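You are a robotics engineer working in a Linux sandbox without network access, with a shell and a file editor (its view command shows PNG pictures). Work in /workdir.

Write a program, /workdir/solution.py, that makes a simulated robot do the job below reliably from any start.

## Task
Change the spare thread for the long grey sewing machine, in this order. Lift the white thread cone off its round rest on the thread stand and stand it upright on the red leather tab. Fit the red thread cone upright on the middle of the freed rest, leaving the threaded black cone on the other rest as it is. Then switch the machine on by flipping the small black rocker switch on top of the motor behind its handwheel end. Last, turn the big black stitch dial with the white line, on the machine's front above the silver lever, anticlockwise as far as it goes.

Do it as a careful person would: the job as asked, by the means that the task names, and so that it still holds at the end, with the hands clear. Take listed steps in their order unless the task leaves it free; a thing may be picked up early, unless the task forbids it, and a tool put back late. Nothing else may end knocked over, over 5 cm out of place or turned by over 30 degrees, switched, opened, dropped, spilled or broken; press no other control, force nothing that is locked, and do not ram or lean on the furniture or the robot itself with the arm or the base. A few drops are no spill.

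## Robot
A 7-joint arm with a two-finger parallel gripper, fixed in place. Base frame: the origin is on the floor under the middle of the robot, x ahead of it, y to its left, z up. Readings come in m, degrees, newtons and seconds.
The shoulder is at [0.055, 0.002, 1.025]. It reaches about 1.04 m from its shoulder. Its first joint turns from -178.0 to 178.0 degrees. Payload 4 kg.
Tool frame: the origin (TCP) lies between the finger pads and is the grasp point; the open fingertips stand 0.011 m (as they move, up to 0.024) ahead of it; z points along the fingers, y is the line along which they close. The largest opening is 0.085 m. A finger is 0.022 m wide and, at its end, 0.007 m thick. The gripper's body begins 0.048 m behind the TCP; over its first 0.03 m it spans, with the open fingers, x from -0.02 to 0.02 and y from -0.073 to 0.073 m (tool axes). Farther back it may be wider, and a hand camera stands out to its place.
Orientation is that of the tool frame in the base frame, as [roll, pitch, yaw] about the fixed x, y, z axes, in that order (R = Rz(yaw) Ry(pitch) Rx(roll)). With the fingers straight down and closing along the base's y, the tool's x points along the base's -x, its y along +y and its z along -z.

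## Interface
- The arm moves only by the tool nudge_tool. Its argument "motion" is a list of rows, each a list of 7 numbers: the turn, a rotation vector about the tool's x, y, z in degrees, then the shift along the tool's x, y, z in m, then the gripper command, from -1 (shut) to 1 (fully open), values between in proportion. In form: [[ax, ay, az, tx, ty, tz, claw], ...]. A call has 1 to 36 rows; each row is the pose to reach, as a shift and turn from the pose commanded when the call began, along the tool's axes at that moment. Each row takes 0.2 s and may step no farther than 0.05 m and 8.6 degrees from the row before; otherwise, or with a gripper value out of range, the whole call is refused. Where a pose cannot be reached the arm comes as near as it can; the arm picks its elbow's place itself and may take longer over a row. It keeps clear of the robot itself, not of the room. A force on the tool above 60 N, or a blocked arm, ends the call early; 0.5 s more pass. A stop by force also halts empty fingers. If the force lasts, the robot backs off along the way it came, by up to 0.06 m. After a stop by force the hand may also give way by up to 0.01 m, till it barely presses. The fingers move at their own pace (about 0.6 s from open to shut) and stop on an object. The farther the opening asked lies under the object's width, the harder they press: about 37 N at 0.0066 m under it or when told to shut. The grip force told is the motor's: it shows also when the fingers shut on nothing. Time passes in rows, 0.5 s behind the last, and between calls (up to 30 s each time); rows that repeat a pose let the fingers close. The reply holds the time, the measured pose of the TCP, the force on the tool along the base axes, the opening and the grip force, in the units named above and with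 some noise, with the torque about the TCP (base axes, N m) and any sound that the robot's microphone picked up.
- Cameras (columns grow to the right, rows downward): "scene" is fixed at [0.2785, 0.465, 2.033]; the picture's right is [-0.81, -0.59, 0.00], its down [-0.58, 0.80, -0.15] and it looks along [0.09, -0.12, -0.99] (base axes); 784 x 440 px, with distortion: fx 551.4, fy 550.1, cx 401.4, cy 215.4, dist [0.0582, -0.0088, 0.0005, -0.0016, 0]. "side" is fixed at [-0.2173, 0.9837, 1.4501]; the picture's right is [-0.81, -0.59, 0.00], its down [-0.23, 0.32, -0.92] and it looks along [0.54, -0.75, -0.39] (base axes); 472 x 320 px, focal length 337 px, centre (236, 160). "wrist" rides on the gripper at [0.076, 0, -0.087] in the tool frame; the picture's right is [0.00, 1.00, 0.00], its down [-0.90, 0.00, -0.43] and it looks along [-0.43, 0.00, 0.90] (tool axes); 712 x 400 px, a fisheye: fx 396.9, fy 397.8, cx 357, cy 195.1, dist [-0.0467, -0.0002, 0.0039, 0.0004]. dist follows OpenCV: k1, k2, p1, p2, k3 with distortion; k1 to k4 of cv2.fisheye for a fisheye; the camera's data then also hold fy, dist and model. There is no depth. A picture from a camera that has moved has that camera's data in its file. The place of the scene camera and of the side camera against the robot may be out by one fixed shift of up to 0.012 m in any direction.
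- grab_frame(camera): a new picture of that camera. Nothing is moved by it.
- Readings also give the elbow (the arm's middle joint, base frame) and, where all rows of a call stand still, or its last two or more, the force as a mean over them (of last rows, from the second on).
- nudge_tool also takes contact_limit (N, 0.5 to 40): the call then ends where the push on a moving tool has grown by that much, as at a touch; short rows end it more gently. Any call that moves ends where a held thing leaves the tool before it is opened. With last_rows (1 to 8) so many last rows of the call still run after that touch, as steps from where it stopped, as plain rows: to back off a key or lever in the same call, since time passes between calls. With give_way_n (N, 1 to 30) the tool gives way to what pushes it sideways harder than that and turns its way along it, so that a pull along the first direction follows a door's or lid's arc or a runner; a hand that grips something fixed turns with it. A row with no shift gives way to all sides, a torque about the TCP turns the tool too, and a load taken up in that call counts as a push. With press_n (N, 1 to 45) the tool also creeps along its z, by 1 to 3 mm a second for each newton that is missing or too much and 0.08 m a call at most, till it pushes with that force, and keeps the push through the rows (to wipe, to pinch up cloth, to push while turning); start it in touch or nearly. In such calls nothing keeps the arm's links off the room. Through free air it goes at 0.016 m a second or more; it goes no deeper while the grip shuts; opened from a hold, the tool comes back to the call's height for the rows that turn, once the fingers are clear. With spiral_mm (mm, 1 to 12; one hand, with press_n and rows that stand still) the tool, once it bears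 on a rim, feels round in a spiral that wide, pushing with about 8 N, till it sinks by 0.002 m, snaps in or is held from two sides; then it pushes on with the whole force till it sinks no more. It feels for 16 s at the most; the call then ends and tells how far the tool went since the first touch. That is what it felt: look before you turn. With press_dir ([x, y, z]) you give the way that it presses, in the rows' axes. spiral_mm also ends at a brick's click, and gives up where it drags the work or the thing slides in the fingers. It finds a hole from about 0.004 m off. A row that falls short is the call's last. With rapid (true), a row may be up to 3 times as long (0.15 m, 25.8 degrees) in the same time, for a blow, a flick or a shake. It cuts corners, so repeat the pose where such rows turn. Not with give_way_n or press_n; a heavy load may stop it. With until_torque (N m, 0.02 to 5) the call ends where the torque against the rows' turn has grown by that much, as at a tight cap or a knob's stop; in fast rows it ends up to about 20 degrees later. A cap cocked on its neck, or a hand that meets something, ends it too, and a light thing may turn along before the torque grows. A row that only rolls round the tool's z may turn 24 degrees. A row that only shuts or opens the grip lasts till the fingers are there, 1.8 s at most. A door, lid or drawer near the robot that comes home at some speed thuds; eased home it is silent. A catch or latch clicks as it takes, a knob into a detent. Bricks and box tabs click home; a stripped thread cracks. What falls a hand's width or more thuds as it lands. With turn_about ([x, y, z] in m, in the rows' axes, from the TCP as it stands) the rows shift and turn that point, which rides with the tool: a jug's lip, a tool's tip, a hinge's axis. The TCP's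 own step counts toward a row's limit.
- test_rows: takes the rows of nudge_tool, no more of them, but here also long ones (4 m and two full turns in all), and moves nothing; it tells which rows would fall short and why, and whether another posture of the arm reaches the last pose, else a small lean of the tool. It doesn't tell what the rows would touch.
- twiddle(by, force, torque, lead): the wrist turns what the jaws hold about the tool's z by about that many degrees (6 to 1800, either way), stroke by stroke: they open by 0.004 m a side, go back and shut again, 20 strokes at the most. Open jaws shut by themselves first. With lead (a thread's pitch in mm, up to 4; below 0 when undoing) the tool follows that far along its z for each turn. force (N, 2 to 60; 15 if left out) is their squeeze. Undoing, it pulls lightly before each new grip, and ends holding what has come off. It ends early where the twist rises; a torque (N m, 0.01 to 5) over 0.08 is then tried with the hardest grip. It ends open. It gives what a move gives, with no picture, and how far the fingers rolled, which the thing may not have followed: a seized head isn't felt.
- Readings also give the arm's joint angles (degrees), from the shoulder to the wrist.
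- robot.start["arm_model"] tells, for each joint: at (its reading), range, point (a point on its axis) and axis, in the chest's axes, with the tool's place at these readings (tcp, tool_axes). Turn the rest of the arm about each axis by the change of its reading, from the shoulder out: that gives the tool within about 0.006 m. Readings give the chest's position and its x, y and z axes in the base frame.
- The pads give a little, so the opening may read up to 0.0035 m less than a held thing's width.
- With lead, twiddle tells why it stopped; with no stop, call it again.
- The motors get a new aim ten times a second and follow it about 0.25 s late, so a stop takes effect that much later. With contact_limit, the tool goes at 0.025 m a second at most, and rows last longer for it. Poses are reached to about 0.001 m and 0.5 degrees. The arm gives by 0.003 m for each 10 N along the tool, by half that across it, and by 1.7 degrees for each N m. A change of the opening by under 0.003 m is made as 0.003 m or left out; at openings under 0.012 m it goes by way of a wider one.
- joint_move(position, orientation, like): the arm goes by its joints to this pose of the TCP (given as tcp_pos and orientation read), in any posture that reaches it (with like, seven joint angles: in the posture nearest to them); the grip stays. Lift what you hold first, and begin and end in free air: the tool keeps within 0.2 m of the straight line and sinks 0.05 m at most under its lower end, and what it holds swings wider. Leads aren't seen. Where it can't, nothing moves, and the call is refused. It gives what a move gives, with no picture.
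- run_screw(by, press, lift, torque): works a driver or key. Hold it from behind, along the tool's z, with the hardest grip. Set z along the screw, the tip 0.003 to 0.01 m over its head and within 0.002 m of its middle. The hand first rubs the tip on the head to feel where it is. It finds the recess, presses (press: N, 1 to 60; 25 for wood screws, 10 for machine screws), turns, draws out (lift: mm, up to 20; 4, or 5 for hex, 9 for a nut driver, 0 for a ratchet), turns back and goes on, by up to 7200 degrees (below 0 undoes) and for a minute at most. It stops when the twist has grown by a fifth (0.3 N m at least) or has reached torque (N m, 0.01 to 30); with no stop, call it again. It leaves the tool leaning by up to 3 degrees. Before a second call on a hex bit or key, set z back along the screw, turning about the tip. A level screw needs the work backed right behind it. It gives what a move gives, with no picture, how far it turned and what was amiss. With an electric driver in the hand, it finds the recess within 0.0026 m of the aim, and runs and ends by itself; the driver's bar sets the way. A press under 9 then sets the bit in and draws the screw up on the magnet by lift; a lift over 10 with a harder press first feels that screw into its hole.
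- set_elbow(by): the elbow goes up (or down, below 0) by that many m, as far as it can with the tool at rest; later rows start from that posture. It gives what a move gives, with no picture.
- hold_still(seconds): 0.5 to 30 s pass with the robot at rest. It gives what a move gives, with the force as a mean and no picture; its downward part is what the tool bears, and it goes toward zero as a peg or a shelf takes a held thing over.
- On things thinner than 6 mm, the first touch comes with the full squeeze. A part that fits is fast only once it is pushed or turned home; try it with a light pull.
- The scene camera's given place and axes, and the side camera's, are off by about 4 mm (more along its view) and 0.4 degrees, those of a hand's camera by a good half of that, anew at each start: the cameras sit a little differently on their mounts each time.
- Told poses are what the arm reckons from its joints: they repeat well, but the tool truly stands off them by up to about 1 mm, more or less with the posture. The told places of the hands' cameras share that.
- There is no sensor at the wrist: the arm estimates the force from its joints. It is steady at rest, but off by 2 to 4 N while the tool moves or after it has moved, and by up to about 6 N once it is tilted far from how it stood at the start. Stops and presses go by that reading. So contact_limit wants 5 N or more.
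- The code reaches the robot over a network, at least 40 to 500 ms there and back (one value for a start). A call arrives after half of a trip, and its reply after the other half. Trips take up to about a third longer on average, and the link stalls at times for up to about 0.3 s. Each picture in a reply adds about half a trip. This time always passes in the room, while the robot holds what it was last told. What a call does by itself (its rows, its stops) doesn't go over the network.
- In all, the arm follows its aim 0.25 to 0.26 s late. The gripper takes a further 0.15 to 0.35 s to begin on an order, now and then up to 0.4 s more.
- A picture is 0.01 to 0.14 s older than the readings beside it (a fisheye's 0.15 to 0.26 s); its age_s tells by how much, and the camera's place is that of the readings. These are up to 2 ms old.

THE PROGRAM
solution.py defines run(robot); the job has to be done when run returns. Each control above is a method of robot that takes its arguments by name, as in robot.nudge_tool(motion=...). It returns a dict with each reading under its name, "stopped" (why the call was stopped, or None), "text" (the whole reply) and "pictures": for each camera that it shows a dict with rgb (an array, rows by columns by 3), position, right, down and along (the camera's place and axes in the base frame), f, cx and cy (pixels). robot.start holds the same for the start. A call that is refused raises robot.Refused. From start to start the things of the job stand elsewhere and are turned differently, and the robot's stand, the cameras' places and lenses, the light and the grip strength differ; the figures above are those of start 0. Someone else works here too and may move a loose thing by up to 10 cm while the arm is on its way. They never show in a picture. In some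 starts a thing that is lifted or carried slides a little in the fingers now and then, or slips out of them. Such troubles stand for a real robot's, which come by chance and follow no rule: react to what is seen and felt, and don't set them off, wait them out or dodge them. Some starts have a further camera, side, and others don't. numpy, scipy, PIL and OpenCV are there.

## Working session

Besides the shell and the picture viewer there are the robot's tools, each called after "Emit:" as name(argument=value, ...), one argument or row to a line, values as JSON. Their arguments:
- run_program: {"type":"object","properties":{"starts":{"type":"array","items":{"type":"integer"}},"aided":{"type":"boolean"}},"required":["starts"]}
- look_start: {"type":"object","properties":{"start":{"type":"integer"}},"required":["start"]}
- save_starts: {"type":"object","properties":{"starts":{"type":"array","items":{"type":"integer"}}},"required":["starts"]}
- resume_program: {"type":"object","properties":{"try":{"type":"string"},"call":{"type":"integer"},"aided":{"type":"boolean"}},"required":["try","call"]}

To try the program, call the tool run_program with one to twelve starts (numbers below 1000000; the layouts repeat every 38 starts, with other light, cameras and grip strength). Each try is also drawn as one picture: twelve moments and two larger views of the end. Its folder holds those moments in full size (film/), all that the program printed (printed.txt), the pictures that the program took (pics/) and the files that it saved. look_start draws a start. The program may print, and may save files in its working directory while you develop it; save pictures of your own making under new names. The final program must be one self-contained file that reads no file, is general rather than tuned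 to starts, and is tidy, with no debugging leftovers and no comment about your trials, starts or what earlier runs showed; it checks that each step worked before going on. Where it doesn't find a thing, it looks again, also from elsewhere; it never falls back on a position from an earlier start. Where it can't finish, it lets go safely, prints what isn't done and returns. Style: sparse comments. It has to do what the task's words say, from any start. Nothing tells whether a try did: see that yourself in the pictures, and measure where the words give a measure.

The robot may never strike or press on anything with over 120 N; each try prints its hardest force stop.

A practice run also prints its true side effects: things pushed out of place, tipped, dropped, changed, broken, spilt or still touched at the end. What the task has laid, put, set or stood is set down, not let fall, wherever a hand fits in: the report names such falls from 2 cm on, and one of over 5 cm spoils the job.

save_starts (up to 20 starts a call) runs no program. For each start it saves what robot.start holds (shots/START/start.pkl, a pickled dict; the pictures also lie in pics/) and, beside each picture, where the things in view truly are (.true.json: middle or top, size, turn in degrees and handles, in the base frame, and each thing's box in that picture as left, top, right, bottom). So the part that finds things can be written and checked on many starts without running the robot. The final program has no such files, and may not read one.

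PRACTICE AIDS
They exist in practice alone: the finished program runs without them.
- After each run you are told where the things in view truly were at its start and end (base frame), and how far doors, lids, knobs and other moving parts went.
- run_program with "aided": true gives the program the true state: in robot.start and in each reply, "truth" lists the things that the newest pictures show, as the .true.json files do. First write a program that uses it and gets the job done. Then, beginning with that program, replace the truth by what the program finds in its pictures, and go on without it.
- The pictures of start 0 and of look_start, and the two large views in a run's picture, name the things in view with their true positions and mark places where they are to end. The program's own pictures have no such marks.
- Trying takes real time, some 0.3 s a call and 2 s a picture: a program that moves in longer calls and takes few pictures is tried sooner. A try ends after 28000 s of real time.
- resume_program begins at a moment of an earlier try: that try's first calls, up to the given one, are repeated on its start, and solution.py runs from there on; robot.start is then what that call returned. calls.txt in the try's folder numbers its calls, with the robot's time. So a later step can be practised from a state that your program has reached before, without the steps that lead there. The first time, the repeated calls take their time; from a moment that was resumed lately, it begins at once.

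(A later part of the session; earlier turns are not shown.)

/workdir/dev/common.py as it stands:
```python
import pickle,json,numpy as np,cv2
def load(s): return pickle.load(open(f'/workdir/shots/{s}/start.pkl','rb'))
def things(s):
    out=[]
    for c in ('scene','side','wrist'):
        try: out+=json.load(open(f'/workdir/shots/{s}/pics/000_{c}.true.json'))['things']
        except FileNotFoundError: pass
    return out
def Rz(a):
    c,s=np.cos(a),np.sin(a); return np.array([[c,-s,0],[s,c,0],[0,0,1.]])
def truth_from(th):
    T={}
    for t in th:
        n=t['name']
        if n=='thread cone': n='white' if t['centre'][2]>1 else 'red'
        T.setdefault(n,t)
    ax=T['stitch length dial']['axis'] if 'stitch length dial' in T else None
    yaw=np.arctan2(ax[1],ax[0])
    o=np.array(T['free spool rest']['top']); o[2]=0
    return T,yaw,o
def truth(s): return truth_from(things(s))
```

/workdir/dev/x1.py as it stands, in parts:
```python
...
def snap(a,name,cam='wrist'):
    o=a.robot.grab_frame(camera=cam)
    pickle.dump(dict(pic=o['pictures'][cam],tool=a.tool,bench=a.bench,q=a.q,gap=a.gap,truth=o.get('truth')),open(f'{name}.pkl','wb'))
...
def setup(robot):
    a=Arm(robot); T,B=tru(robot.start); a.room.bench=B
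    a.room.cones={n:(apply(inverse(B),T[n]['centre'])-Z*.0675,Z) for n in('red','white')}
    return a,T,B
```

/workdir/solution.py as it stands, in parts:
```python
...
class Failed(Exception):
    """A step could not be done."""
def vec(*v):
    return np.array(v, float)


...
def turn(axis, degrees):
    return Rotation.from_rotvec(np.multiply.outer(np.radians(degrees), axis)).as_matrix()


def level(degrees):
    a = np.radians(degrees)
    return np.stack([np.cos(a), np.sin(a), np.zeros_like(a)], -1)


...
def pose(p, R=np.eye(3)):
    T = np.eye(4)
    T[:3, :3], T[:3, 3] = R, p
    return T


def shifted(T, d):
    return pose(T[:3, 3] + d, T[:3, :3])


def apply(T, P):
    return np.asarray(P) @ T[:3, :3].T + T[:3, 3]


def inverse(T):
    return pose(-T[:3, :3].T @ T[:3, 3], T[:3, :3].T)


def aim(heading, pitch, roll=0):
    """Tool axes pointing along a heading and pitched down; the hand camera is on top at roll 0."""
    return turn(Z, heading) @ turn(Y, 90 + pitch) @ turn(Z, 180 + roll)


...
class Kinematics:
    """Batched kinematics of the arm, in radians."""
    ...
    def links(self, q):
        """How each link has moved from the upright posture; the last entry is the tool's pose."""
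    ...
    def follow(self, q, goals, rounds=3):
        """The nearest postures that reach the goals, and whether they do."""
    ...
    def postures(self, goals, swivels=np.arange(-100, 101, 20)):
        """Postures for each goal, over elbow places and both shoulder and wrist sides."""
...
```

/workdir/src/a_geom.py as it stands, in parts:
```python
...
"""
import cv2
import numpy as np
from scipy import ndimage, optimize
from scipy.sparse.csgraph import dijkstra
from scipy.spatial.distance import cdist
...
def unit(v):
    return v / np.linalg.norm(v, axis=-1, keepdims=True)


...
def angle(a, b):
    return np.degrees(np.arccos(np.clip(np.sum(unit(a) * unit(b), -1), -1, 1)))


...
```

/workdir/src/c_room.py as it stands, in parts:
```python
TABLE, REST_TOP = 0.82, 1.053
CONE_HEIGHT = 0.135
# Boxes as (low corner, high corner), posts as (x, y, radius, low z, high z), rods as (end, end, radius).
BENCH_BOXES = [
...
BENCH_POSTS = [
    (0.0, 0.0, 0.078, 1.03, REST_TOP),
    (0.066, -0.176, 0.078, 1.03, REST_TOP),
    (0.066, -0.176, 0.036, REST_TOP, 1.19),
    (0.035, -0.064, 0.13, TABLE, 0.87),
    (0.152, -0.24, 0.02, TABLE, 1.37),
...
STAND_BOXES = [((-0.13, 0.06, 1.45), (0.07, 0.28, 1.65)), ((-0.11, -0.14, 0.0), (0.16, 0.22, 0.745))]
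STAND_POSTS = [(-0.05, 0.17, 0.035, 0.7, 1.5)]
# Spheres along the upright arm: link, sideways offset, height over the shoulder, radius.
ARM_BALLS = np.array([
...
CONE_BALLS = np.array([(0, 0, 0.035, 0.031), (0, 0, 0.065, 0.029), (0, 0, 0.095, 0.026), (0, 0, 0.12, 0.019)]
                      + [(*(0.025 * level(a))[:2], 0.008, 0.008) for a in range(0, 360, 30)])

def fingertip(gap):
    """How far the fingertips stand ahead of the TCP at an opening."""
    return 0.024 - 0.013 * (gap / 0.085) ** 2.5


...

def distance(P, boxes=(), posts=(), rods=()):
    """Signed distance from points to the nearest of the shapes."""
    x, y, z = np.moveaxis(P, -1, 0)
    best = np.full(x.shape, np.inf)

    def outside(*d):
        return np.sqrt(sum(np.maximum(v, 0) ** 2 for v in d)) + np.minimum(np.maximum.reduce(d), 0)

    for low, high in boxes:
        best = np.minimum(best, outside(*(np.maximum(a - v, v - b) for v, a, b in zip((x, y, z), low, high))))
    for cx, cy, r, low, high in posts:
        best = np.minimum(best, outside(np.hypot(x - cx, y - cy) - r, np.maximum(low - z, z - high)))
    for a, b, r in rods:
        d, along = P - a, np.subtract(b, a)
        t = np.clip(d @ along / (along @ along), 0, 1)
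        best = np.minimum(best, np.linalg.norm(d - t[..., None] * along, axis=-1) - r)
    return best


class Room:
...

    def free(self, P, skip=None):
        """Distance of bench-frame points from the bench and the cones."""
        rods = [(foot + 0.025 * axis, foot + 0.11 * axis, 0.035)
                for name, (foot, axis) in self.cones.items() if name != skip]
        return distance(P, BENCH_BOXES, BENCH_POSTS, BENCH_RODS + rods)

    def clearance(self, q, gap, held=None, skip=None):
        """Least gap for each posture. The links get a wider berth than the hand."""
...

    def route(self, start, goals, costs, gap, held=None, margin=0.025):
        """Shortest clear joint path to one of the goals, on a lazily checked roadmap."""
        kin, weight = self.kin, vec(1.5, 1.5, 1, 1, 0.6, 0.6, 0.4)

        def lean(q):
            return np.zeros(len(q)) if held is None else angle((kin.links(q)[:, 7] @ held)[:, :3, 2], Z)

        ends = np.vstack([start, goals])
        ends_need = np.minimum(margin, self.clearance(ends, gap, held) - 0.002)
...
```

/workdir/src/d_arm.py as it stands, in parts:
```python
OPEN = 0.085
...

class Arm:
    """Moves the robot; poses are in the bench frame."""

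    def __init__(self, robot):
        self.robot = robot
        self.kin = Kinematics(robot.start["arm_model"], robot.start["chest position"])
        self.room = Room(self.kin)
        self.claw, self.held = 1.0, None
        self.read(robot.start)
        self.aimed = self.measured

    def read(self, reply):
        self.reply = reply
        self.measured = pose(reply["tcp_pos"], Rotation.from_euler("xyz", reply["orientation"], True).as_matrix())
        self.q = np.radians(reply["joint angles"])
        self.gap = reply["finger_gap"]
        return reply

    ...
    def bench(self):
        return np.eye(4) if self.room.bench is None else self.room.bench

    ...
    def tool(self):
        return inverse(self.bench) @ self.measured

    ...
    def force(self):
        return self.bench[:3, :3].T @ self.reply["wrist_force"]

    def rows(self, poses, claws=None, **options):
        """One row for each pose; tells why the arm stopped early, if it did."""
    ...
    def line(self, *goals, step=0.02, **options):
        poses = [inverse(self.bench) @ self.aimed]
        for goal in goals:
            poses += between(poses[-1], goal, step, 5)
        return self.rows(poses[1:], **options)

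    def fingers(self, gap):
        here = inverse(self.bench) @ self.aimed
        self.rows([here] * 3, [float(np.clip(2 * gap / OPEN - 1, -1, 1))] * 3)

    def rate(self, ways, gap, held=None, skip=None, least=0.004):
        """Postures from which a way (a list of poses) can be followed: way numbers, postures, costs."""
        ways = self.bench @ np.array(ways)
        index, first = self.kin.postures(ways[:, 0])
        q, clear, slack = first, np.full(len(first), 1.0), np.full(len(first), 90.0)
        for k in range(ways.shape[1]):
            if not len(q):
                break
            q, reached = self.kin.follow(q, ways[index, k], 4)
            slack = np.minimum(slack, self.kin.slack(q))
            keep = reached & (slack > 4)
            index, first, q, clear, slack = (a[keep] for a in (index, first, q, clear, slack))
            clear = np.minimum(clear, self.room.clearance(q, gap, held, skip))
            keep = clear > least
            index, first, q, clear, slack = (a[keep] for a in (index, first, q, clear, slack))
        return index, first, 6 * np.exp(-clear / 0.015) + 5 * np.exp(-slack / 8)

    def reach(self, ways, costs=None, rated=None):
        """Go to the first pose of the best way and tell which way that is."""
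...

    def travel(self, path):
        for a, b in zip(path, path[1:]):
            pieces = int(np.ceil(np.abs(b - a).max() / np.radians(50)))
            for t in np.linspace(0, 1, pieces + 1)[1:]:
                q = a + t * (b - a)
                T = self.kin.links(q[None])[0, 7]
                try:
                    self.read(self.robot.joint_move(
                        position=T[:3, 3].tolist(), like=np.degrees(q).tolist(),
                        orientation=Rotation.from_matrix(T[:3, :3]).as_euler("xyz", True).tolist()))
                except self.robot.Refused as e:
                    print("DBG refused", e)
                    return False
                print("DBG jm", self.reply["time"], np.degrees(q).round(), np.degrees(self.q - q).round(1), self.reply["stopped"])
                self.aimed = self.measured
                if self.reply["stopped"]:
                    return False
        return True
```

View /workdir/v/a.png

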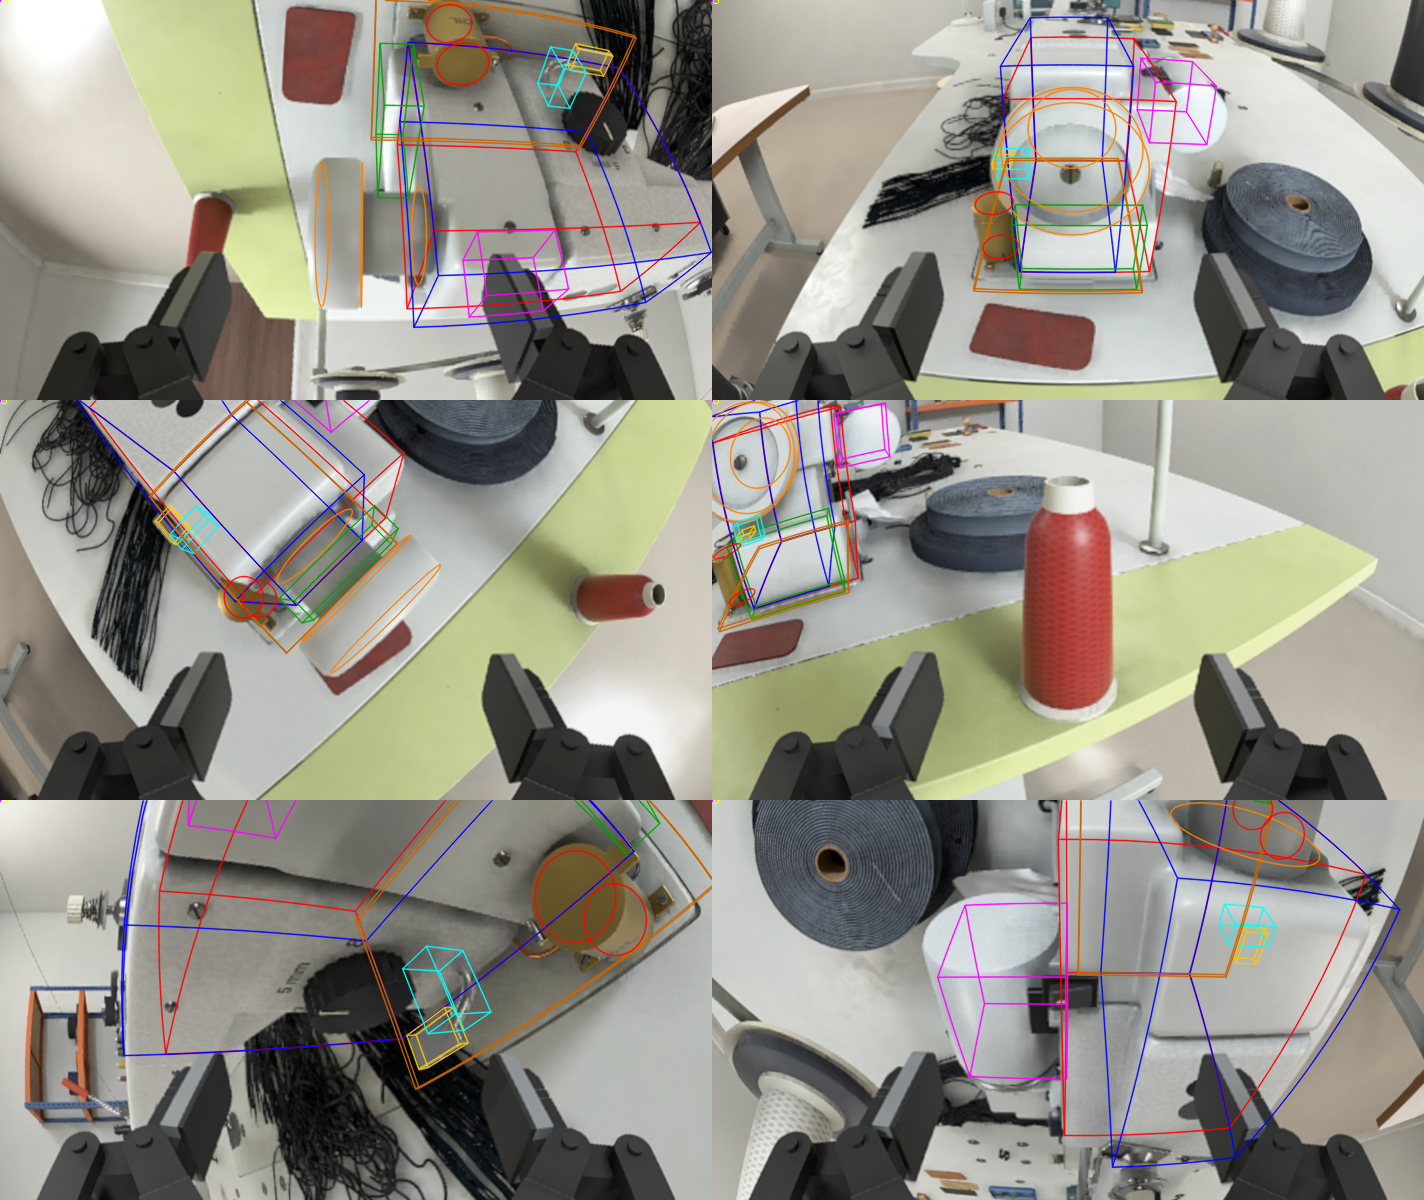

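```bash
cd /workdir; python3 - <<'E'
s=open('src/c_room.py').read()
a=s.index('# Boxes as'); b=s.index('# Spheres along')
s=s[:a]+'''# Boxes as (low corner, high corner), drums as (axis, middle, radius, half length), rods as (end, end, radius).
TABLE_BOX = ((-0.567, -0.412, 0.0), (0.5, 1.6, TABLE))
REST_DRUM = (2, (0.0, 0.0, 1.042), 0.07, 0.011)
BENCH_BOXES = [
    ((-0.305, -0.135, TABLE), (-0.168, 0.1, 1.012)),
    ((-0.305, -0.13, TABLE), (-0.205, 0.1, 1.04)),
    ((-0.305, -0.15, TABLE), (-0.175, -0.13, 0.905)),
    ((-0.17, -0.07, 0.92), (-0.1, 0.1, 1.005)),
    ((-0.295, 0.09, TABLE), (-0.17, 0.9, 1.062)),
    ((-0.355, -0.022, TABLE), (-0.305, 0.038, 0.876)),
    ((-0.5, -0.04, TABLE), (0.05, 0.45, 0.84)),
]
BENCH_DRUMS = [
    (1, (-0.252, -0.191, 0.984), 0.052, 0.015),
    (1, (-0.252, -0.155, 0.984), 0.036, 0.025),
    (2, (-0.332, -0.104, 0.855), 0.027, 0.035),
    (2, (-0.218, 0.068, 1.06), 0.03, 0.028),
    (2, (0.066, -0.176, 1.042), 0.07, 0.011),
    (2, (0.066, -0.176, 1.12), 0.033, 0.07),
    (2, (0.034, -0.085, 0.84), 0.125, 0.027),
    (2, (0.156, -0.24, 1.09), 0.02, 0.28),
]
BENCH_RODS = [
    ((0.156, -0.24, 1.34), (0.085, 0.032, 1.34), 0.012),
    ((0.066, -0.176, 1.17), (0.085, 0.032, 1.335), 0.004),
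    ((0.085, 0.032, 1.335), (-0.22, 0.75, 1.05), 0.004),
    ((0.156, -0.24, 1.025), (0.0, 0.0, 1.025), 0.01),
    ((-0.305, -0.019, 0.885), (-0.34, 0.005, 0.872), 0.005),
]
STAND_BOXES = [((-0.13, 0.06, 1.45), (0.07, 0.28, 1.65)), ((-0.11, -0.14, 0.0), (0.16, 0.22, 0.745))]
STAND_DRUMS = [(2, (-0.05, 0.17, 1.1), 0.035, 0.4)]
DIAL, DIAL_RADIUS, MACHINE_FRONT = vec(-0.316, 0.009, 0.925), 0.0275, -0.305
ROCKER = vec(-0.171, -0.059, 1.013)
'''+s[b:]
s=s.replace('def distance(P, boxes=(), posts=(), rods=()):','def distance(P, boxes=(), drums=(), rods=()):')
s=s.replace('''    for cx, cy, r, low, high in posts:
        best = np.minimum(best, outside(np.hypot(x - cx, y - cy) - r, np.maximum(low - z, z - high)))
''','''    for axis, middle, r, half in drums:
        d = [x - middle[0], y - middle[1], z - middle[2]]
        along = d.pop(axis)
        best = np.minimum(best, outside(np.hypot(*d) - r, np.abs(along) - half))
''')
s=s.replace('STAND_POSTS','STAND_DRUMS')
s=s.replace('''    def free(self, P, skip=None):
        """Distance of bench-frame points from the bench and the cones."""
        rods = [(foot + 0.025 * axis, foot + 0.11 * axis, 0.035)
                for name, (foot, axis) in self.cones.items() if name != skip]
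        return distance(P, BENCH_BOXES, BENCH_POSTS, BENCH_RODS + rods)
''','''    def free(self, P, skip=None, supports=True):
        """Distance of bench-frame points from the bench and the cones."""
        rods = [(apply(T, 0.015 * Z), apply(T, 0.11 * Z), 0.033) for name, T in self.cones.items() if name != skip]
        return distance(P, BENCH_BOXES + [TABLE_BOX] * supports, BENCH_DRUMS + [REST_DRUM] * supports,
                        BENCH_RODS + rods)
''')
open('src/c_room.py','w').write(s)
s=open('src/d_arm.py').read()
s=s.replace('''                print("DBG jm", self.reply["time"], np.degrees(q).round(), np.degrees(self.q - q).round(1), self.reply["stopped"])
''','''                if self.reply["stopped"] or np.abs(self.q - q).max() > 0.15: print("DBG jm", self.reply["time"], np.degrees(q).round(), np.degrees(self.q - q).round(1), self.reply["stopped"])
''').replace('np.radians(50)','np.radians(70)')
open('src/d_arm.py','w').write(s)
s=open('dev/x1.py').read()
s=s.replace("{n:(apply(inverse(B),T[n]['centre'])-Z*.0675,Z) for","{n:pose(apply(inverse(B),T[n]['centre'])-Z*.0675) for")
open('dev/x1.py','w').write(s)
E
cat > dev/x3.py <<'E'
HEADINGS=np.arange(0,360,15)
def extra(a):
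    return [l for l in a.reply['text'].split('\n') if l.split(':')[0] not in('time','tcp_pos','orientation','wrist_force','wrist_torque','finger_gap','grasp_force','joint angles','elbow','chest position','chest axes')]
def log(a,what):
    print(what,'t',a.reply['time'],a.tool[:3,3],'F',a.force.round(1),'M',(a.bench[:3,:3].T@a.reply['wrist_torque']).round(2),'gap',a.gap,a.reply['grasp_force'],'q',np.degrees(a.q).round(),a.reply['stopped'],extra(a))
def grip_height(pitch): return 0.085 if pitch<=45 else 0.093
def way_out(room,foot,skip):
    best=None
    for d in [0*X]+list(0.06*level(np.arange(0,360,22.5))):
        feet=foot+np.array([0.015*Z,0.018*Z+d/2,0.02*Z+d,0.06*Z+d,0.1*Z+d])
        gaps=(room.free(feet[:,None]+CONE_BALLS[:,:3],skip,False)-CONE_BALLS[:,3]).min(1)
        score=np.minimum(gaps,0.025).mean()-0.02*np.linalg.norm(d)
        if best is None or score>best[0]: best=score,feet-foot
    return best[1]
def pick_ways(room,foot,name,pitch):
    out=way_out(room,foot,name); ways=[]
    for h in HEADINGS:
        G=pose(foot+grip_height(pitch)*Z,aim(h,pitch)); z=G[:3,2]
        ways.append([shifted(G,-0.1*z),shifted(G,-0.05*z),G]+[shifted(G,d) for d in out])
    return ways
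def rate_pick(a,foot,name,pitch):
    ways=pick_ways(a.room,foot,name,pitch); return ways,a.rate(ways,OPEN,skip=name,least=0.002)
def rate_place(a,foot,name,pitch):
    ways=[w[::-1] for w in pick_ways(a.room,foot,name,pitch)]; return ways,a.rate(ways,0.07,skip=name,least=0.002)
def choose_pitch(a,src,dst,name):
    res={}
    for p in (20,30,40,50,60):
        c1=rate_pick(a,src,name,p)[1][2]; c2=rate_place(a,dst,name,p)[1][2]
        if len(c1) and len(c2): res[p]=c1.min()+c2.min()+abs(p-30)/40
    print('pitch',{k:round(float(v),1) for k,v in res.items()})
    if not res: raise Failed('no grasp')
    return min(res,key=res.get)
def cones(a,o):
    return [(apply(inverse(a.bench),t['centre']),t['tilt']) for t in o.get('truth',[]) if t['name']=='thread cone']
def transfer(a,name,dst):
    src=a.room.cones[name][:3,3]
    pitch=choose_pitch(a,src,dst(),name)
    ways,rated=rate_pick(a,src,name,pitch); w=ways[a.reach(ways,rated=rated)]
    log(a,'pre'); snap(a,name+'_pre')
    o=a.robot.grab_frame(camera='scene'); print(cones(a,o))
    new=min((c for c,_ in cones(a,o)),key=lambda c:np.linalg.norm(c-src-.0675*Z))-.0675*Z
    if np.linalg.norm(new-src)>.005:
        print('MOVED',new-src); src=new; a.room.cones[name]=pose(src)
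        ways,rated=rate_pick(a,src,name,pitch); w=ways[a.reach(ways,rated=rated)]
    a.line(w[2]); log(a,'at')
    a.fingers(0); log(a,'shut'); snap(a,name+'_shut')
    a.held=inverse(a.tool)@pose(src); del a.room.cones[name]
    a.line(*w[3:],step=.01); log(a,'lifted'); snap(a,name+'_lift'); print(cones(a,a.robot.grab_frame(camera='scene')))
    for k in range(3):
        d=dst()
        ways,rated=rate_place(a,d,name,pitch); w=ways[a.reach(ways,rated=rated)]; log(a,'over'); snap(a,name+'_over')
        if np.linalg.norm(dst()-d)<.005: break
        print('DST MOVED')
    a.line(*w[1:5]); log(a,'low'); snap(a,name+'_low'); print(cones(a,a.robot.grab_frame(camera='scene')))
    a.line(shifted(w[5],-.008*Z),step=.001,contact_limit=6); log(a,'touch')
    a.fingers(.07); log(a,'open'); a.held=None; a.room.cones[name]=pose(d)
    a.line(w[-1]); log(a,'back'); snap(a,name+'_back'); a.fingers(OPEN)
def tip_pose(R,point):
    corners=np.array([(x,y,.024) for x in(-.011,.011) for y in(-.007,.007)])@R.T
    low=corners[corners[:,2]<corners[:,2].min()+.0005].mean(0)
    return pose(point-low,R)
def switch(a):
    a.fingers(0); ways=[];cost=[]
    P=ROCKER+vec(.006,0,.006)
    for pitch in (70,60,50):
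        for h,c in ((0,0),(30,1),(-30,1),(60,1.5),(-60,1.5),(90,2),(-90,2)):
            for roll in (0,180,90,-90):
                G=tip_pose(aim(h,pitch,roll),P); ways.append([shifted(G,d*Z) for d in(.06,.03,.012)]); cost.append(c+(70-pitch)/15)
    k=a.reach(ways,cost); w=ways[k]; print('switch way',k//28,k//4%7,k%4); log(a,'over'); snap(a,'sw0')
    a.line(shifted(w[2],-.008*Z)); log(a,'near'); snap(a,'sw1')
    for i in range(14):
        a.line(shifted(w[2],-(.009+.001*i)*Z)); print(i,round(a.tool[2,3]-w[2][2,3]+.012,4),a.force.round(1),extra(a))
        if a.force[2]>20: break
    a.line(w[0]); snap(a,'sw2'); print([t for t in a.robot.grab_frame(camera='wrist')['truth'] if 'switch' in t['name']])
def about_dial(T,deg):
    return pose(DIAL,turn(X,deg))@pose(-DIAL)@T
def dial(a):
    a.fingers(.072); ways=[];cost=[]; info=[]
    for tilt in (0,15,30,45,60):
        for roll in (0,180):
            for spin in (10,20,30,40,50,60):
                R=aim(0,tilt,roll); s=np.sin(np.radians(tilt))
                G=pose(vec(MACHINE_FRONT-.005-.011*s,*DIAL[1:])-fingertip(.055)*R[:,2]-.007*s*s*Z,R)
                G=about_dial(G,spin); z=G[:3,2]
                ways.append([shifted(G,-.07*z),shifted(G,-.035*z),G]+[about_dial(G,-d) for d in(15,30,45,60,70)]+[about_dial(shifted(G,-.05*z),-65)]); cost.append(tilt/20); info.append((tilt,roll,spin))
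    rated=a.rate(ways,.058,least=.002)
    k=a.reach(ways,cost,rated); w=ways[k]; print('dial way',info[k]); log(a,'pre'); snap(a,'di0')
    a.line(w[2],step=.01); log(a,'at'); snap(a,'di1')
    a.fingers(.05); log(a,'shut')
    for d in range(6,75,6):
        st=a.rows([about_dial(w[2],-d+k) for k in(4,2,0)],until_torque=.6); log(a,f'turn {d}')
        if st: break
    a.fingers(.072); T=a.tool; a.line(shifted(T,-.06*T[:3,2])); snap(a,'di2')
def run(robot):
    a,T,B=setup(robot)
    def tab():
        for t in robot.grab_frame(camera='scene')['truth']:
            if t['name']=='leather tab': T['leather tab']=t
        return apply(inverse(B),T['leather tab']['centre'])*vec(1,1,0)+.823*Z
    for f in (lambda:transfer(a,'white',tab),lambda:transfer(a,'red',lambda:REST_TOP*Z),lambda:switch(a),lambda:dial(a)):
        try: f()
        except Failed as e: print('FAILED',e); return
E
cat src/[a-d]*.py dev/x1.py dev/x3.py > solution.py
cat > dev/t2.py <<'E'
import sys,time; sys.path.insert(0,'dev'); sys.path.insert(0,'.')
import common, solution as S
from solution import *
class Fake:
    class Refused(Exception): pass
    def __init__(s,n):
        s.start=common.load(n); s.start['truth']=common.things(n); s.kin=Kinematics(s.start['arm_model'],s.start['chest position']); s.o=dict(s.start)
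    def joint_move(s,position,orientation,like):
        s.o=dict(s.o,tcp_pos=position,orientation=orientation,**{'joint angles':like}); return s.o
    def hold_still(s,seconds): return s.o
    def grab_frame(s,camera): return s.o
    def nudge_tool(s,motion,**k):
        T0=pose(s.o['tcp_pos'],Rotation.from_euler('xyz',s.o['orientation'],True).as_matrix()); q=np.radians(s.o['joint angles'])[None]
        for r in motion:
            T=T0@pose(r[3:6],Rotation.from_rotvec(r[:3],degrees=True).as_matrix()); q,_=s.kin.follow(q,T[None])
        g=(r[6]+1)/2*.085
        s.o=dict(s.o,tcp_pos=T[:3,3],orientation=Rotation.from_matrix(T[:3,:3]).as_euler('xyz',True),finger_gap=max(g,.045) if g<.01 and T[2,2]>-.9 else g,**{'joint angles':np.degrees(q[0])}); return s.o
S.snap=lambda *a:None
for n in sys.argv[1:]:
    t=time.time(); print('START',n); S.run(Fake(int(n))); print('TIME',time.time()-t)
E
(python3 dev/t2.py $(seq 0 18) > v/f1.txt 2>&1 & python3 dev/t2.py $(seq 19 37) > v/f2.txt 2>&1; wait); cat v/f1.txt v/f2.txt | grep -E "START|pitch|way|FAIL|Error" | tr '\n' ' ' | sed 's/START/\nSTART/g'; grep TIME v/f1.txt | head -3
```

```text
Still running in the background as job /tmp/bash_jobs.1000/891644e10abc (pid 1653).
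```

```bash
cd /workdir; cat v/f1.txt v/f2.txt | grep -E "START|pitch|way|FAIL|Error|TIME" | tr '\n' ' ' | sed 's/START/\nSTART/g'; top -bn1 | head -12
```

```text
START 0 pitch {20: 1.2, 30: 0.9, 40: 1.1, 50: 1.8} FAILED no clear way for the arm TIME 12.276019811630249 
START 1 pitch {20: 1.8, 30: 2.3, 40: 2.9} FAILED no clear way for the arm TIME 17.074804306030273 
START 2 pitch {20: 0.5, 30: 0.2, 40: 1.3} pitch {30: 4.2, 40: 4.3} switch way 0 0 1 dial way (60, 180, 10) TIME 5.79673171043396 
START 3 pitch {20: 0.9, 30: 0.7, 40: 1.2, 50: 2.6} pitch {20: 0.6, 30: 0.3, 40: 0.6, 50: 2.3} switch way 0 0 0 dial way (15, 180, 50) TIME 42.91530704498291 
START 4 pitch {20: 1.4, 30: 1.5, 40: 2.6, 50: 3.3} FAILED no clear way for the arm TIME 34.194880962371826 
START 5 pitch {20: 0.6, 30: 0.4, 40: 0.7} pitch {20: 0.4, 30: 0.2, 40: 0.5} switch way 0 0 1 dial way (15, 180, 20) TIME 20.410886526107788 
START 6 pitch {20: 0.6, 30: 0.4, 40: 0.8, 50: 2.5} pitch {20: 0.6, 30: 0.3, 40: 0.6, 50: 2.3} FAILED no clear way for the arm TIME 74.88404774665833 
START 7 pitch {20: 4.6, 30: 3.6, 40: 2.7, 50: 3.9} FAILED no clear way for the arm TIME 17.37697148323059 
START 8 pitch {20: 0.6, 30: 0.3, 40: 1.5} FAILED no clear way for the arm TIME 65.21390557289124 
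START 9 pitch {20: 1.1, 30: 1.0, 40: 2.4} pitch {20: 3.1, 30: 2.4, 40: 3.8} switch way 1 0 0 dial way (30, 180, 50) TIME 13.083844423294067 
START 10 pitch {20: 1.5, 30: 0.9, 40: 1.2, 50: 2.7} FAILED no clear way for the arm TIME 48.195486068725586 
START 11 pitch {20: 0.7, 30: 0.6, 40: 1.1, 50: 2.5} pitch {20: 0.7, 30: 0.5, 40: 0.8, 50: 2.6} FAILED no clear way for the arm TIME 62.729398012161255 
START 12 pitch {20: 0.6, 30: 0.3, 40: 0.7} FAILED no clear way for the arm TIME 59.72477650642395 
START 13 pitch {20: 0.5, 30: 0.4, 40: 0.7} FAILED no clear way for the arm TIME 73.47018194198608 
START 14 pitch {20: 3.7, 30: 3.9, 40: 2.7, 50: 4.6} pitch {20: 0.5, 30: 0.3, 40: 0.6, 50: 2.3} at t 0.0 [-0.096  -0.36    0.9045] F [0. 0. 0.] M [0. 0. 0.] gap 0.085 0.1
START 19 pitch {30: 6.1, 40: 3.8} pitch {20: 0.5, 30: 0.3, 40: 0.7} switch way 0 0 0 dial way (15, 180, 50) TIME 19.933279514312744 
START 20 pitch {20: 0.7, 30: 0.5, 40: 0.9} FAILED no clear way for the arm TIME 61.332143783569336 
START 21 pitch {30: 7.1, 40: 6.3} pitch {20: 0.5, 30: 0.2, 40: 0.6, 50: 2.2} switch way 0 0 0 dial way (30, 180, 50) TIME 27.45375156402588 
START 22 pitch {20: 0.7, 30: 0.5, 40: 1.0} FAILED no clear way for the arm TIME 62.71417832374573 
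START 23 pitch {20: 1.6, 30: 1.4, 40: 1.5, 50: 2.1} pitch {20: 0.5, 30: 0.3, 40: 0.6, 50: 1.4} FAILED no clear way for the arm TIME 55.71885347366333 
START 24 pitch {20: 1.7, 30: 1.8, 40: 1.0, 50: 1.1, 60: 1.7} pitch {20: 7.2, 30: 6.3} switch way 0 0 0 FAILED no clear way for the arm TIME 25.22613763809204 
START 25 pitch {20: 0.5, 30: 0.4, 40: 1.8} pitch {20: 3.6, 30: 3.0, 40: 3.6} switch way 1 0 0 dial way (15, 180, 50) TIME 3.7679765224456787 
START 26 pitch {20: 1.6, 30: 1.0, 40: 1.9} FAILED no clear way for the arm TIME 45.988016843795776 
START 27 pitch {20: 6.1, 30: 5.5, 40: 5.2, 50: 7.3} FAILED no clear way for the arm TIME 18.38722515106201 
START 28 pitch {20: 1.8, 30: 1.6, 40: 2.0} FAILED no clear way for the arm TIME 55.377360582351685 
START 29 pitch {20: 2.4, 30: 2.3, 40: 2.2} pitch {20: 0.6, 30: 0.4, 40: 0.9} FAILED no clear way for the arm TIME 84.9696786403656 
START 30 pitch {20: 3.3, 30: 4.0, 40: 2.9, 50: 4.3} FAILED no clear way for the arm TIME 5.397359848022461 
START 31 pitch {20: 0.5, 30: 0.1, 40: 0.4, 50: 1.6} pitch {20: 0.5, 30: 0.1, 40: 0.4, 50: 1.6} switch way 0 0 0 dial way (60, 180, 10) TIME 4.507373571395874 
START 32 pitch {20: 3.6, 30: 2.1, 40: 2.3} FAILED no clear way for the arm TIME 22.49827289581299 
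START 33 pitch {20: 4.1, 30: 3.7, 40: 5.7} pitch {20: 0.8, 30: 0.6, 40: 2.8} switch way 0 0 0 dial way (15, 180, 40) TIME 13.461597442626953 
START 34 pitch {20: 0.5, 30: 0.4, 40: 0.7, 50: 2.3} pitch {20: 0.5, 30: 0.2, 40: 0.6, 50: 2.2} switch way 0 0 0 dial way (30, 180, 50) TIME 23.87511396408081 
START 35 pitch {20: 1.9, 30: 2.4, 40: 1.9, 50: 3.3} FAILED no clear way for the arm TIME 34.583439350128174 
START 36 pitch {20: 0.8, 30: 0.6, 40: 1.0, 50: 2.5} FAILED no clear way for the arm TIME 28.129431009292603 
START 37 pitch {20: 0.5, 30: 0.1, 40: 0.4, 50: 2.0} pitch {30: 2.3, 40: 1.3, 50: 2.5} switch way 0 0 0 dial way (60, 180, 30) TIME 4.135310649871826 top - 23:31:49 up  1:23,  0 users,  load average: 1.93, 1.76, 0.99
Tasks: 83 total, 2 running, 81 sleep, 0 d-sleep, 0 stopped, 0 zombie
%Cpu(s): 50.0 us,  2.5 sy,  0.0 ni, 47.5 id,  0.0 wa,  0.0 hi,  0.0 si,  0.0 st 
MiB Mem :   3984.7 total,   3596.5 free,    392.7 used,    212.2 buff/cache     
MiB Swap:      0.0 total,      0.0 free,      0.0 used.   3592.0 avail Mem 

  PID USER      PR  NI    VIRT    RES    SHR S  %CPU  %MEM     TIME+ COMMAND
 1660 agent     20   0  549332 151204  53832 R  99.0   3.7   9:55.53 python3.13
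    1 root      10 -10   64664  12704   9976 S   0.0   0.3   0:10.78 process_a+
    2 root      20   0       0      0      0 S   0.0   0.0   0:00.00 kthreadd
    3 root      20   0       0      0      0 S   0.0   0.0   0:00.00 pool_work+
    4 root       0 -20       0      0      0 I   0.0   0.0   0:00.00 kworker/R+
```

```bash
cd /workdir; kill -- -$(cat /tmp/bash_jobs.1000/891644e10abc/pid) 2>/dev/null; python3 - <<'E'
s=open('src/c_room.py').read()
a=s.index('    def route(')
s=s[:a]+'''    def lean(self, q, held):
        return np.zeros(len(q)) if held is None else angle((self.kin.links(q)[:, 7] @ held)[:, :3, 2], Z)

    def scatter(self, start, goals, n, spread, held):
        """Random postures about the straight ways to the goals, with a held cone kept upright."""
        t = np.clip(self.rng.uniform(-0.2, 1.2, (n, 1)), 0, 1)
        q = start + t * (goals[self.rng.integers(len(goals), size=n)] - start)
        q += self.rng.normal(size=(n, 7)) * self.rng.uniform(0.03, spread, (n, 1))
        T = self.kin.links(q)[:, 7]
        T[:, 2, 3] += self.rng.uniform(0, 0.15, n)
        if held is not None:
            axis = (T @ held)[:, :3, 2]
            T[:, :3, :3] = Rotation.from_rotvec(
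                unit(np.cross(axis, Z) + 1e-9) * np.radians(angle(axis, Z))[:, None]).as_matrix() @ T[:, :3, :3]
        q = self.kin.follow(q, T, 5)[0]
        return q[(self.kin.slack(q) > 3) & (self.lean(q, held) < 10)]

    def route(self, start, goals, costs, gap, held=None, upright=True, margin=0.025):
        """A short clear joint path to one of the goals, and that goal's number."""
        keep = held if upright else None
        nodes = np.vstack([start, goals])
        need = np.minimum(margin, self.clearance(nodes, gap, held) - 0.002)
        most_lean = max(22, self.lean(nodes, keep).max() + 12)
        checked = {}

        def clear(a, b):
            if (a, b) not in checked:
                n = 3 + int(np.abs(nodes[b] - nodes[a]) @ JOINT_WEIGHT / 0.05)
                q, rise = np.linspace(nodes[a], nodes[b], n), 0.0007 * np.arange(n)
                wanted = np.minimum(margin, np.minimum(need[a] + rise, need[b] + rise[::-1]))
                checked[a, b] = checked[b, a] = bool(
                    self.lean(q, keep).max() < most_lean and (self.clearance(q, gap, held) >= wanted).all())
            return checked[a, b]

        for count, spread in ((300, 0.4), (600, 0.7), (1200, 1.1)):
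            q = self.scatter(start, goals, count, spread, keep)
            nodes = np.vstack([nodes, q[self.clearance(q, gap, held) > margin + 0.008]])
            need = np.concatenate([need, np.full(len(nodes) - len(need), margin)])
            length = cdist(nodes * JOINT_WEIGHT, nodes * JOINT_WEIGHT)
            near = np.zeros(length.shape, bool)
            np.put_along_axis(near, np.argsort(length, 1)[:, 1:25], True, 1)
            near[0, 1:len(goals) + 1] = True
            graph = csr_matrix((near | near.T) * (length + 0.15 * length ** 2 + 0.05))
            for _ in range(count // 2):
                far, before = dijkstra(graph, indices=0, return_predecessors=True)
                total = far[1:len(goals) + 1] + costs
                if not np.isfinite(total.min()):
                    break
                path = [1 + int(total.argmin())]
                while path[0]:
                    path.insert(0, before[path[0]])
                blocked = [(a, b) for a, b in zip(path, path[1:]) if not clear(a, b)]
                for a, b in blocked:
                    graph[a, b] = graph[b, a] = np.inf
                if not blocked:
                    short = [0]
                    while short[-1] != path[-1]:
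                        short.append(next(b for b in path[::-1] if clear(short[-1], b)))
                    return nodes[short], path[-1] - 1
        return None, None

'''
s=s.replace("\n\ndef fingertip","JOINT_WEIGHT = vec(1.5, 1.5, 1, 1, 0.7, 0.7, 0.5)\n\n\ndef fingertip",1)
open('src/c_room.py','w').write(s)
s=open('src/a_geom.py').read()
s=s.replace("from scipy.sparse.csgraph","from scipy.sparse import csr_matrix\nfrom scipy.sparse.csgraph")
open('src/a_geom.py','w').write(s)

s=open('src/d_arm.py').read()
a=s.index('    def rate('); b=s.index('    def travel')
s=s[:a]+'''    def rate(self, ways, gap, skip=None, least=0.002):
        """The postures from which each way (a list of poses) can be followed."""
        ways = np.array(ways)
        way, first = self.kin.postures(self.bench @ ways[:, 0])
        q, clear, slack = first, np.full(len(first), 1.0), np.full(len(first), 90.0)
        for k in range(ways.shape[1]):
            q, reached = self.kin.follow(q, self.bench @ ways[way, k], 4)
            slack = np.minimum(slack, self.kin.slack(q))
            clear = np.minimum(clear, self.room.clearance(q, gap, None, skip))
            keep = reached & (slack > 4) & (clear > least)
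            way, first, q, clear, slack = (a[keep] for a in (way, first, q, clear, slack))
        return Options(ways, way, first, q, 6 * np.exp(-clear / 0.015) + 5 * np.exp(-slack / 8))

    def reach(self, options, upright=True):
        """Go to the first pose of the cheapest option; gives its way's number."""
        cost = options.cost + apart(options.first, [self.q])[:, 0]
        for _ in range(3):
            order = [k for k in np.argsort(cost)[:15] if cost[k] < cost.min() + 2]
            if not order:
                break
            path, k = self.room.route(self.q, options.first[order], options.cost[order], self.gap, self.held, upright)
            if path is not None and self.travel(path):
                return options.way[order[k]]
            cost[order if path is None else order[k]] = np.inf
        raise Failed("no clear way for the arm")

'''+s[b:]
s=s.replace('''

class Arm:''','''

@dataclass
class Options:
    """Ways of the tool; each option is a way's number, its first and last posture, and a cost."""
    ways: np.ndarray
    way: np.ndarray
    first: np.ndarray
    last: np.ndarray
    cost: np.ndarray


def apart(a, b):
    return cdist(a * JOINT_WEIGHT, b * JOINT_WEIGHT)


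class Arm:''')
open('src/d_arm.py','w').write(s)
s=open('src/a_geom.py').read()
s=s.replace('import cv2\n','from dataclasses import dataclass\n\nimport cv2\n')
open('src/a_geom.py','w').write(s)

s=open('dev/x3.py').read()
a=s.index('def rate_pick'); b=s.index('def cones')
s=s[:a]+'''def rate_pick(a,foot,name,pitch):
    return a.rate(pick_ways(a.room,foot,name,pitch),OPEN,name)
def rate_place(a,foot,name,pitch):
    return a.rate([w[::-1] for w in pick_ways(a.room,foot,name,pitch)],0.07,name)
def pair(a,src,dst,name,p):
    pick,place=rate_pick(a,src,name,p),rate_place(a,dst,name,p)
    if not len(pick.cost) or not len(place.cost): return None
    flips=(np.sign(pick.last[:,None,[1,5]])!=np.sign(place.first[:,[1,5]])).sum(2)
    pick.cost+=(1.5*apart(pick.last,place.first)+flips+place.cost).min(1)+abs(p-30)/40
    return pick
def choose_pitch(a,src,dst,name):
    res={}
    for p in (20,30,40,50,60):
        o=pair(a,src,dst,name,p)
        if o: res[p]=(o.cost+apart(o.first,[a.q])[:,0]).min()
    print('pitch',{k:round(float(v),1) for k,v in res.items()})
    if not res: raise Failed('no grasp')
    return min(res,key=res.get)
'''+s[b:]
s=s.replace("ways,rated=rate_pick(a,src,name,pitch); w=ways[a.reach(ways,rated=rated)]","o=pair(a,src,dst(),name,pitch); w=o.ways[a.reach(o)]")
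s=s.replace("ways,rated=rate_place(a,d,name,pitch); w=ways[a.reach(ways,rated=rated)]","o=rate_place(a,d,name,pitch); w=o.ways[a.reach(o)]")
s=s.replace("k=a.reach(ways,cost); w=ways[k]; print('sw","o=a.rate(ways,0); o.cost+=np.array(cost)[o.way]; k=a.reach(o); w=ways[k]; print('sw")
s=s.replace("""    rated=a.rate(ways,.058,least=.002)
    k=a.reach(ways,cost,rated);""","""    o=a.rate(ways,.058); o.cost+=np.array(cost)[o.way]; print('dial ways',len(o.way))
    k=a.reach(o);""")
open('dev/x3.py','w').write(s)
s=open('dev/x1.py').read()
s=s.replace("k=a.reach(ways,cost)","o=a.rate(ways,a.gap,least=.02); o.cost+=np.array(cost)[o.way]; k=a.reach(o)")
open('dev/x1.py','w').write(s)
E
cat src/[a-d]*.py dev/x1.py dev/x3.py > solution.py
cat > dev/dry.sh <<'E'
export OMP_NUM_THREADS=1 OPENBLAS_NUM_THREADS=1
(timeout 500 python3 -u dev/t2.py $(seq 0 18) > v/f1.txt 2>&1 & timeout 500 python3 -u dev/t2.py $(seq 19 37) > v/f2.txt 2>&1; wait); cat v/f1.txt v/f2.txt | grep -E "START|pitch|way|FAIL|Error|TIME" | tr '\n' ' ' | sed 's/START/\nSTART/g'
E
bash dev/dry.sh
```

```text
START 0 pitch {20: 9.7, 30: 9.1, 40: 8.8, 50: 8.8} FAILED no clear way for the arm TIME 5.211397171020508 
START 1 pitch {20: 9.6, 30: 9.2, 40: 9.0} pitch {20: 8.2, 30: 8.1, 40: 8.5} switch way 0 0 3 dial ways 67 dial way (15, 180, 50) TIME 3.863550901412964 
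START 2 pitch {20: 6.5, 30: 6.6, 40: 8.7} pitch {30: 10.1, 40: 10.3} switch way 0 0 2 dial ways 34 dial way (60, 180, 10) TIME 3.7228267192840576 
START 3 pitch {20: 6.5, 30: 6.0, 40: 6.4, 50: 8.4} pitch {20: 4.4, 30: 4.2, 40: 4.5, 50: 6.7} switch way 0 0 3 dial ways 58 dial way (30, 180, 50) TIME 3.6549081802368164 
START 4 pitch {20: 8.7, 30: 8.3, 40: 7.6, 50: 9.2} pitch {20: 7.6, 30: 7.3, 40: 5.2, 50: 6.9} switch way 0 0 0 dial ways 46 dial way (15, 180, 50) TIME 3.76973819732666 
START 5 pitch {20: 5.4, 30: 5.3, 40: 5.7} pitch {20: 6.6, 30: 5.6, 40: 4.9} switch way 0 0 3 dial ways 266 dial way (15, 180, 20) TIME 4.634692668914795 
START 6 pitch {20: 7.7, 30: 6.8, 40: 6.6, 50: 7.8} pitch {20: 6.0, 30: 5.3, 40: 5.4, 50: 7.9} switch way 0 0 0 dial ways 16 dial way (30, 180, 40) TIME 3.848132371902466 
START 7 pitch {20: 10.2, 30: 8.8, 40: 8.5, 50: 10.2} pitch {20: 8.0, 30: 7.7, 40: 7.8, 50: 9.6} switch way 0 0 0 dial ways 34 dial way (30, 0, 50) TIME 4.540849924087524 
START 8 pitch {20: 5.9, 30: 6.1, 40: 8.2} FAILED no clear way for the arm TIME 6.681550979614258 
START 9 pitch {20: 7.2, 30: 6.7, 40: 7.9} pitch {20: 9.6, 30: 8.9, 40: 11.0} switch way 1 0 0 dial ways 114 dial way (15, 180, 50) TIME 3.6508474349975586 
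START 10 pitch {20: 7.8, 30: 6.3, 40: 6.7, 50: 8.8} pitch {20: 5.0, 30: 4.6, 40: 4.8, 50: 7.2} switch way 0 0 0 dial ways 58 dial way (30, 180, 50) TIME 3.658153533935547 
START 11 pitch {20: 8.3, 30: 7.6, 40: 6.6, 50: 7.2} pitch {20: 5.1, 30: 4.9, 40: 5.1, 50: 7.0} switch way 0 0 3 dial ways 42 dial way (15, 180, 50) TIME 3.7042016983032227 
START 12 pitch {20: 6.4, 30: 6.2, 40: 6.6} FAILED no clear way for the arm TIME 7.187467098236084 
START 13 pitch {20: 6.4, 30: 6.1, 40: 6.5} pitch {20: 4.3, 30: 4.0, 40: 4.4} switch way 0 0 3 dial ways 447 dial way (30, 180, 20) TIME 4.631876230239868 
START 14 pitch {20: 11.4, 30: 10.1, 40: 7.7, 50: 10.6} pitch {20: 8.1, 30: 4.8, 40: 5.2, 50: 7.1} switch way 0 0 0 dial ways 34 dial way (30, 180, 60) TIME 4.604867458343506 
START 15 pitch {20: 11.4, 30: 8.8, 40: 8.3, 50: 11.1} pitch {20: 5.1, 30: 4.5, 40: 4.7, 50: 7.4} switch way 0 0 0 dial ways 34 dial way (30, 180, 60) TIME 3.6452062129974365 
START 16 pitch {20: 7.1, 30: 6.1, 40: 6.3, 50: 8.5} pitch {20: 12.6, 30: 10.5, 40: 9.8, 50: 11.1} switch way 0 0 0 dial ways 58 dial way (15, 180, 50) TIME 3.7397384643554688 
START 17 pitch {20: 9.0, 30: 8.3, 40: 8.1, 50: 9.5} FAILED no clear way for the arm TIME 8.431041717529297 
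START 18 pitch {20: 6.4, 30: 6.0, 40: 6.0, 50: 7.2} pitch {20: 9.4, 30: 9.2, 40: 8.9, 50: 9.7} switch way 0 0 3 dial ways 196 dial way (15, 180, 20) TIME 4.192924499511719 
START 19 pitch {30: 12.5, 40: 10.2} pitch {20: 5.0, 30: 4.5, 40: 4.5} switch way 0 0 1 dial ways 108 dial way (15, 180, 40) TIME 3.839067220687866 
START 20 pitch {20: 6.6, 30: 6.5, 40: 6.6} pitch {20: 4.2, 30: 3.9, 40: 4.4} switch way 0 0 3 dial ways 93 dial way (15, 180, 40) TIME 3.8986222743988037 
START 21 pitch {30: 13.6, 40: 12.6} pitch {20: 5.1, 30: 4.5, 40: 4.8, 50: 7.3} switch way 0 0 0 dial ways 58 dial way (15, 180, 50) TIME 3.6646413803100586 
START 22 pitch {20: 7.3, 30: 6.7, 40: 6.8} pitch {20: 9.7, 30: 9.3, 40: 9.7} switch way 0 0 0 dial ways 305 dial way (15, 0, 30) TIME 4.231748104095459 
START 23 pitch {20: 7.0, 30: 6.7, 40: 6.8, 50: 7.3} pitch {20: 8.2, 30: 7.8, 40: 7.9, 50: 8.5} switch way 0 0 3 dial ways 191 dial way (15, 180, 40) TIME 4.38520622253418 
START 24 pitch {20: 10.1, 30: 7.2, 40: 6.1, 50: 5.8, 60: 6.7} pitch {20: 20.1, 30: 13.3} switch way 0 0 0 dial ways 0 FAILED no clear way for the arm TIME 3.536256790161133 
START 25 pitch {20: 6.6, 30: 6.0, 40: 7.6} pitch {20: 10.1, 30: 9.7, 40: 10.9} switch way 1 0 0 dial ways 114 dial way (15, 180, 50) TIME 3.6207287311553955 
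START 26 pitch {20: 8.0, 30: 6.3, 40: 7.2} pitch {20: 5.2, 30: 5.0, 40: 6.2} switch way 1 0 0 dial ways 114 dial way (15, 180, 50) TIME 3.569929838180542 
START 27 pitch {20: 13.1, 30: 12.7, 40: 12.7, 50: 15.5} pitch {20: 4.8, 30: 4.1, 40: 4.4, 50: 7.1} switch way 0 0 0 dial ways 34 dial way (30, 180, 60) TIME 4.1027913093566895 
START 28 pitch {20: 8.1, 30: 7.3, 40: 7.1} pitch {20: 4.5, 30: 4.1, 40: 4.3} switch way 0 0 1 dial ways 108 dial way (15, 180, 40) TIME 3.835989236831665 
START 29 pitch {20: 10.4, 30: 8.8, 40: 7.7} pitch {20: 5.7, 30: 5.4, 40: 5.7} switch way 0 0 1 dial ways 68 dial way (15, 180, 50) TIME 3.5303258895874023 
START 30 pitch {20: 12.6, 30: 9.8, 40: 8.9, 50: 11.0} pitch {20: 7.9, 30: 6.0, 40: 5.1, 50: 7.0} switch way 0 0 0 dial ways 34 dial way (30, 180, 60) TIME 4.389163970947266 
START 31 pitch {20: 6.5, 30: 5.3, 40: 4.6, 50: 6.1} pitch {20: 5.2, 30: 4.5, 40: 4.4, 50: 5.6} switch way 0 0 0 dial ways 72 dial way (60, 180, 40) TIME 4.35154914855957 
START 32 pitch {20: 10.0, 30: 8.3, 40: 9.1} pitch {20: 7.5, 30: 7.5, 40: 9.0} switch way 0 0 3 dial ways 72 dial way (15, 180, 40) TIME 3.6304681301116943 
START 33 pitch {20: 9.8, 30: 8.8, 40: 11.5} pitch {20: 7.0, 30: 6.8, 40: 8.8} switch way 0 0 3 dial ways 171 dial way (15, 180, 20) TIME 3.5026304721832275 
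START 34 pitch {20: 6.8, 30: 6.5, 40: 6.4, 50: 7.8} pitch {20: 4.7, 30: 4.3, 40: 4.5, 50: 5.9} switch way 0 0 3 dial ways 58 dial way (15, 180, 50) TIME 3.8334081172943115 
START 35 pitch {20: 10.1, 30: 8.7, 40: 7.5, 50: 9.9} pitch {20: 5.2, 30: 4.8, 40: 5.1, 50: 7.4} switch way 0 0 0 dial ways 58 dial way (30, 180, 50) TIME 3.8060531616210938 
START 36 pitch {20: 6.5, 30: 6.3, 40: 6.3, 50: 7.9} pitch {20: 11.5, 30: 9.8, 40: 9.1, 50: 10.4} switch way 0 0 0 dial ways 58 dial way (15, 0, 50) TIME 3.34193754196167 
START 37 pitch {20: 5.1, 30: 4.5, 40: 4.8, 50: 6.5} pitch {30: 5.6, 40: 4.9, 50: 6.0} switch way 0 0 0 dial ways 72 dial way (60, 180, 40) TIME 4.183362722396851 
```

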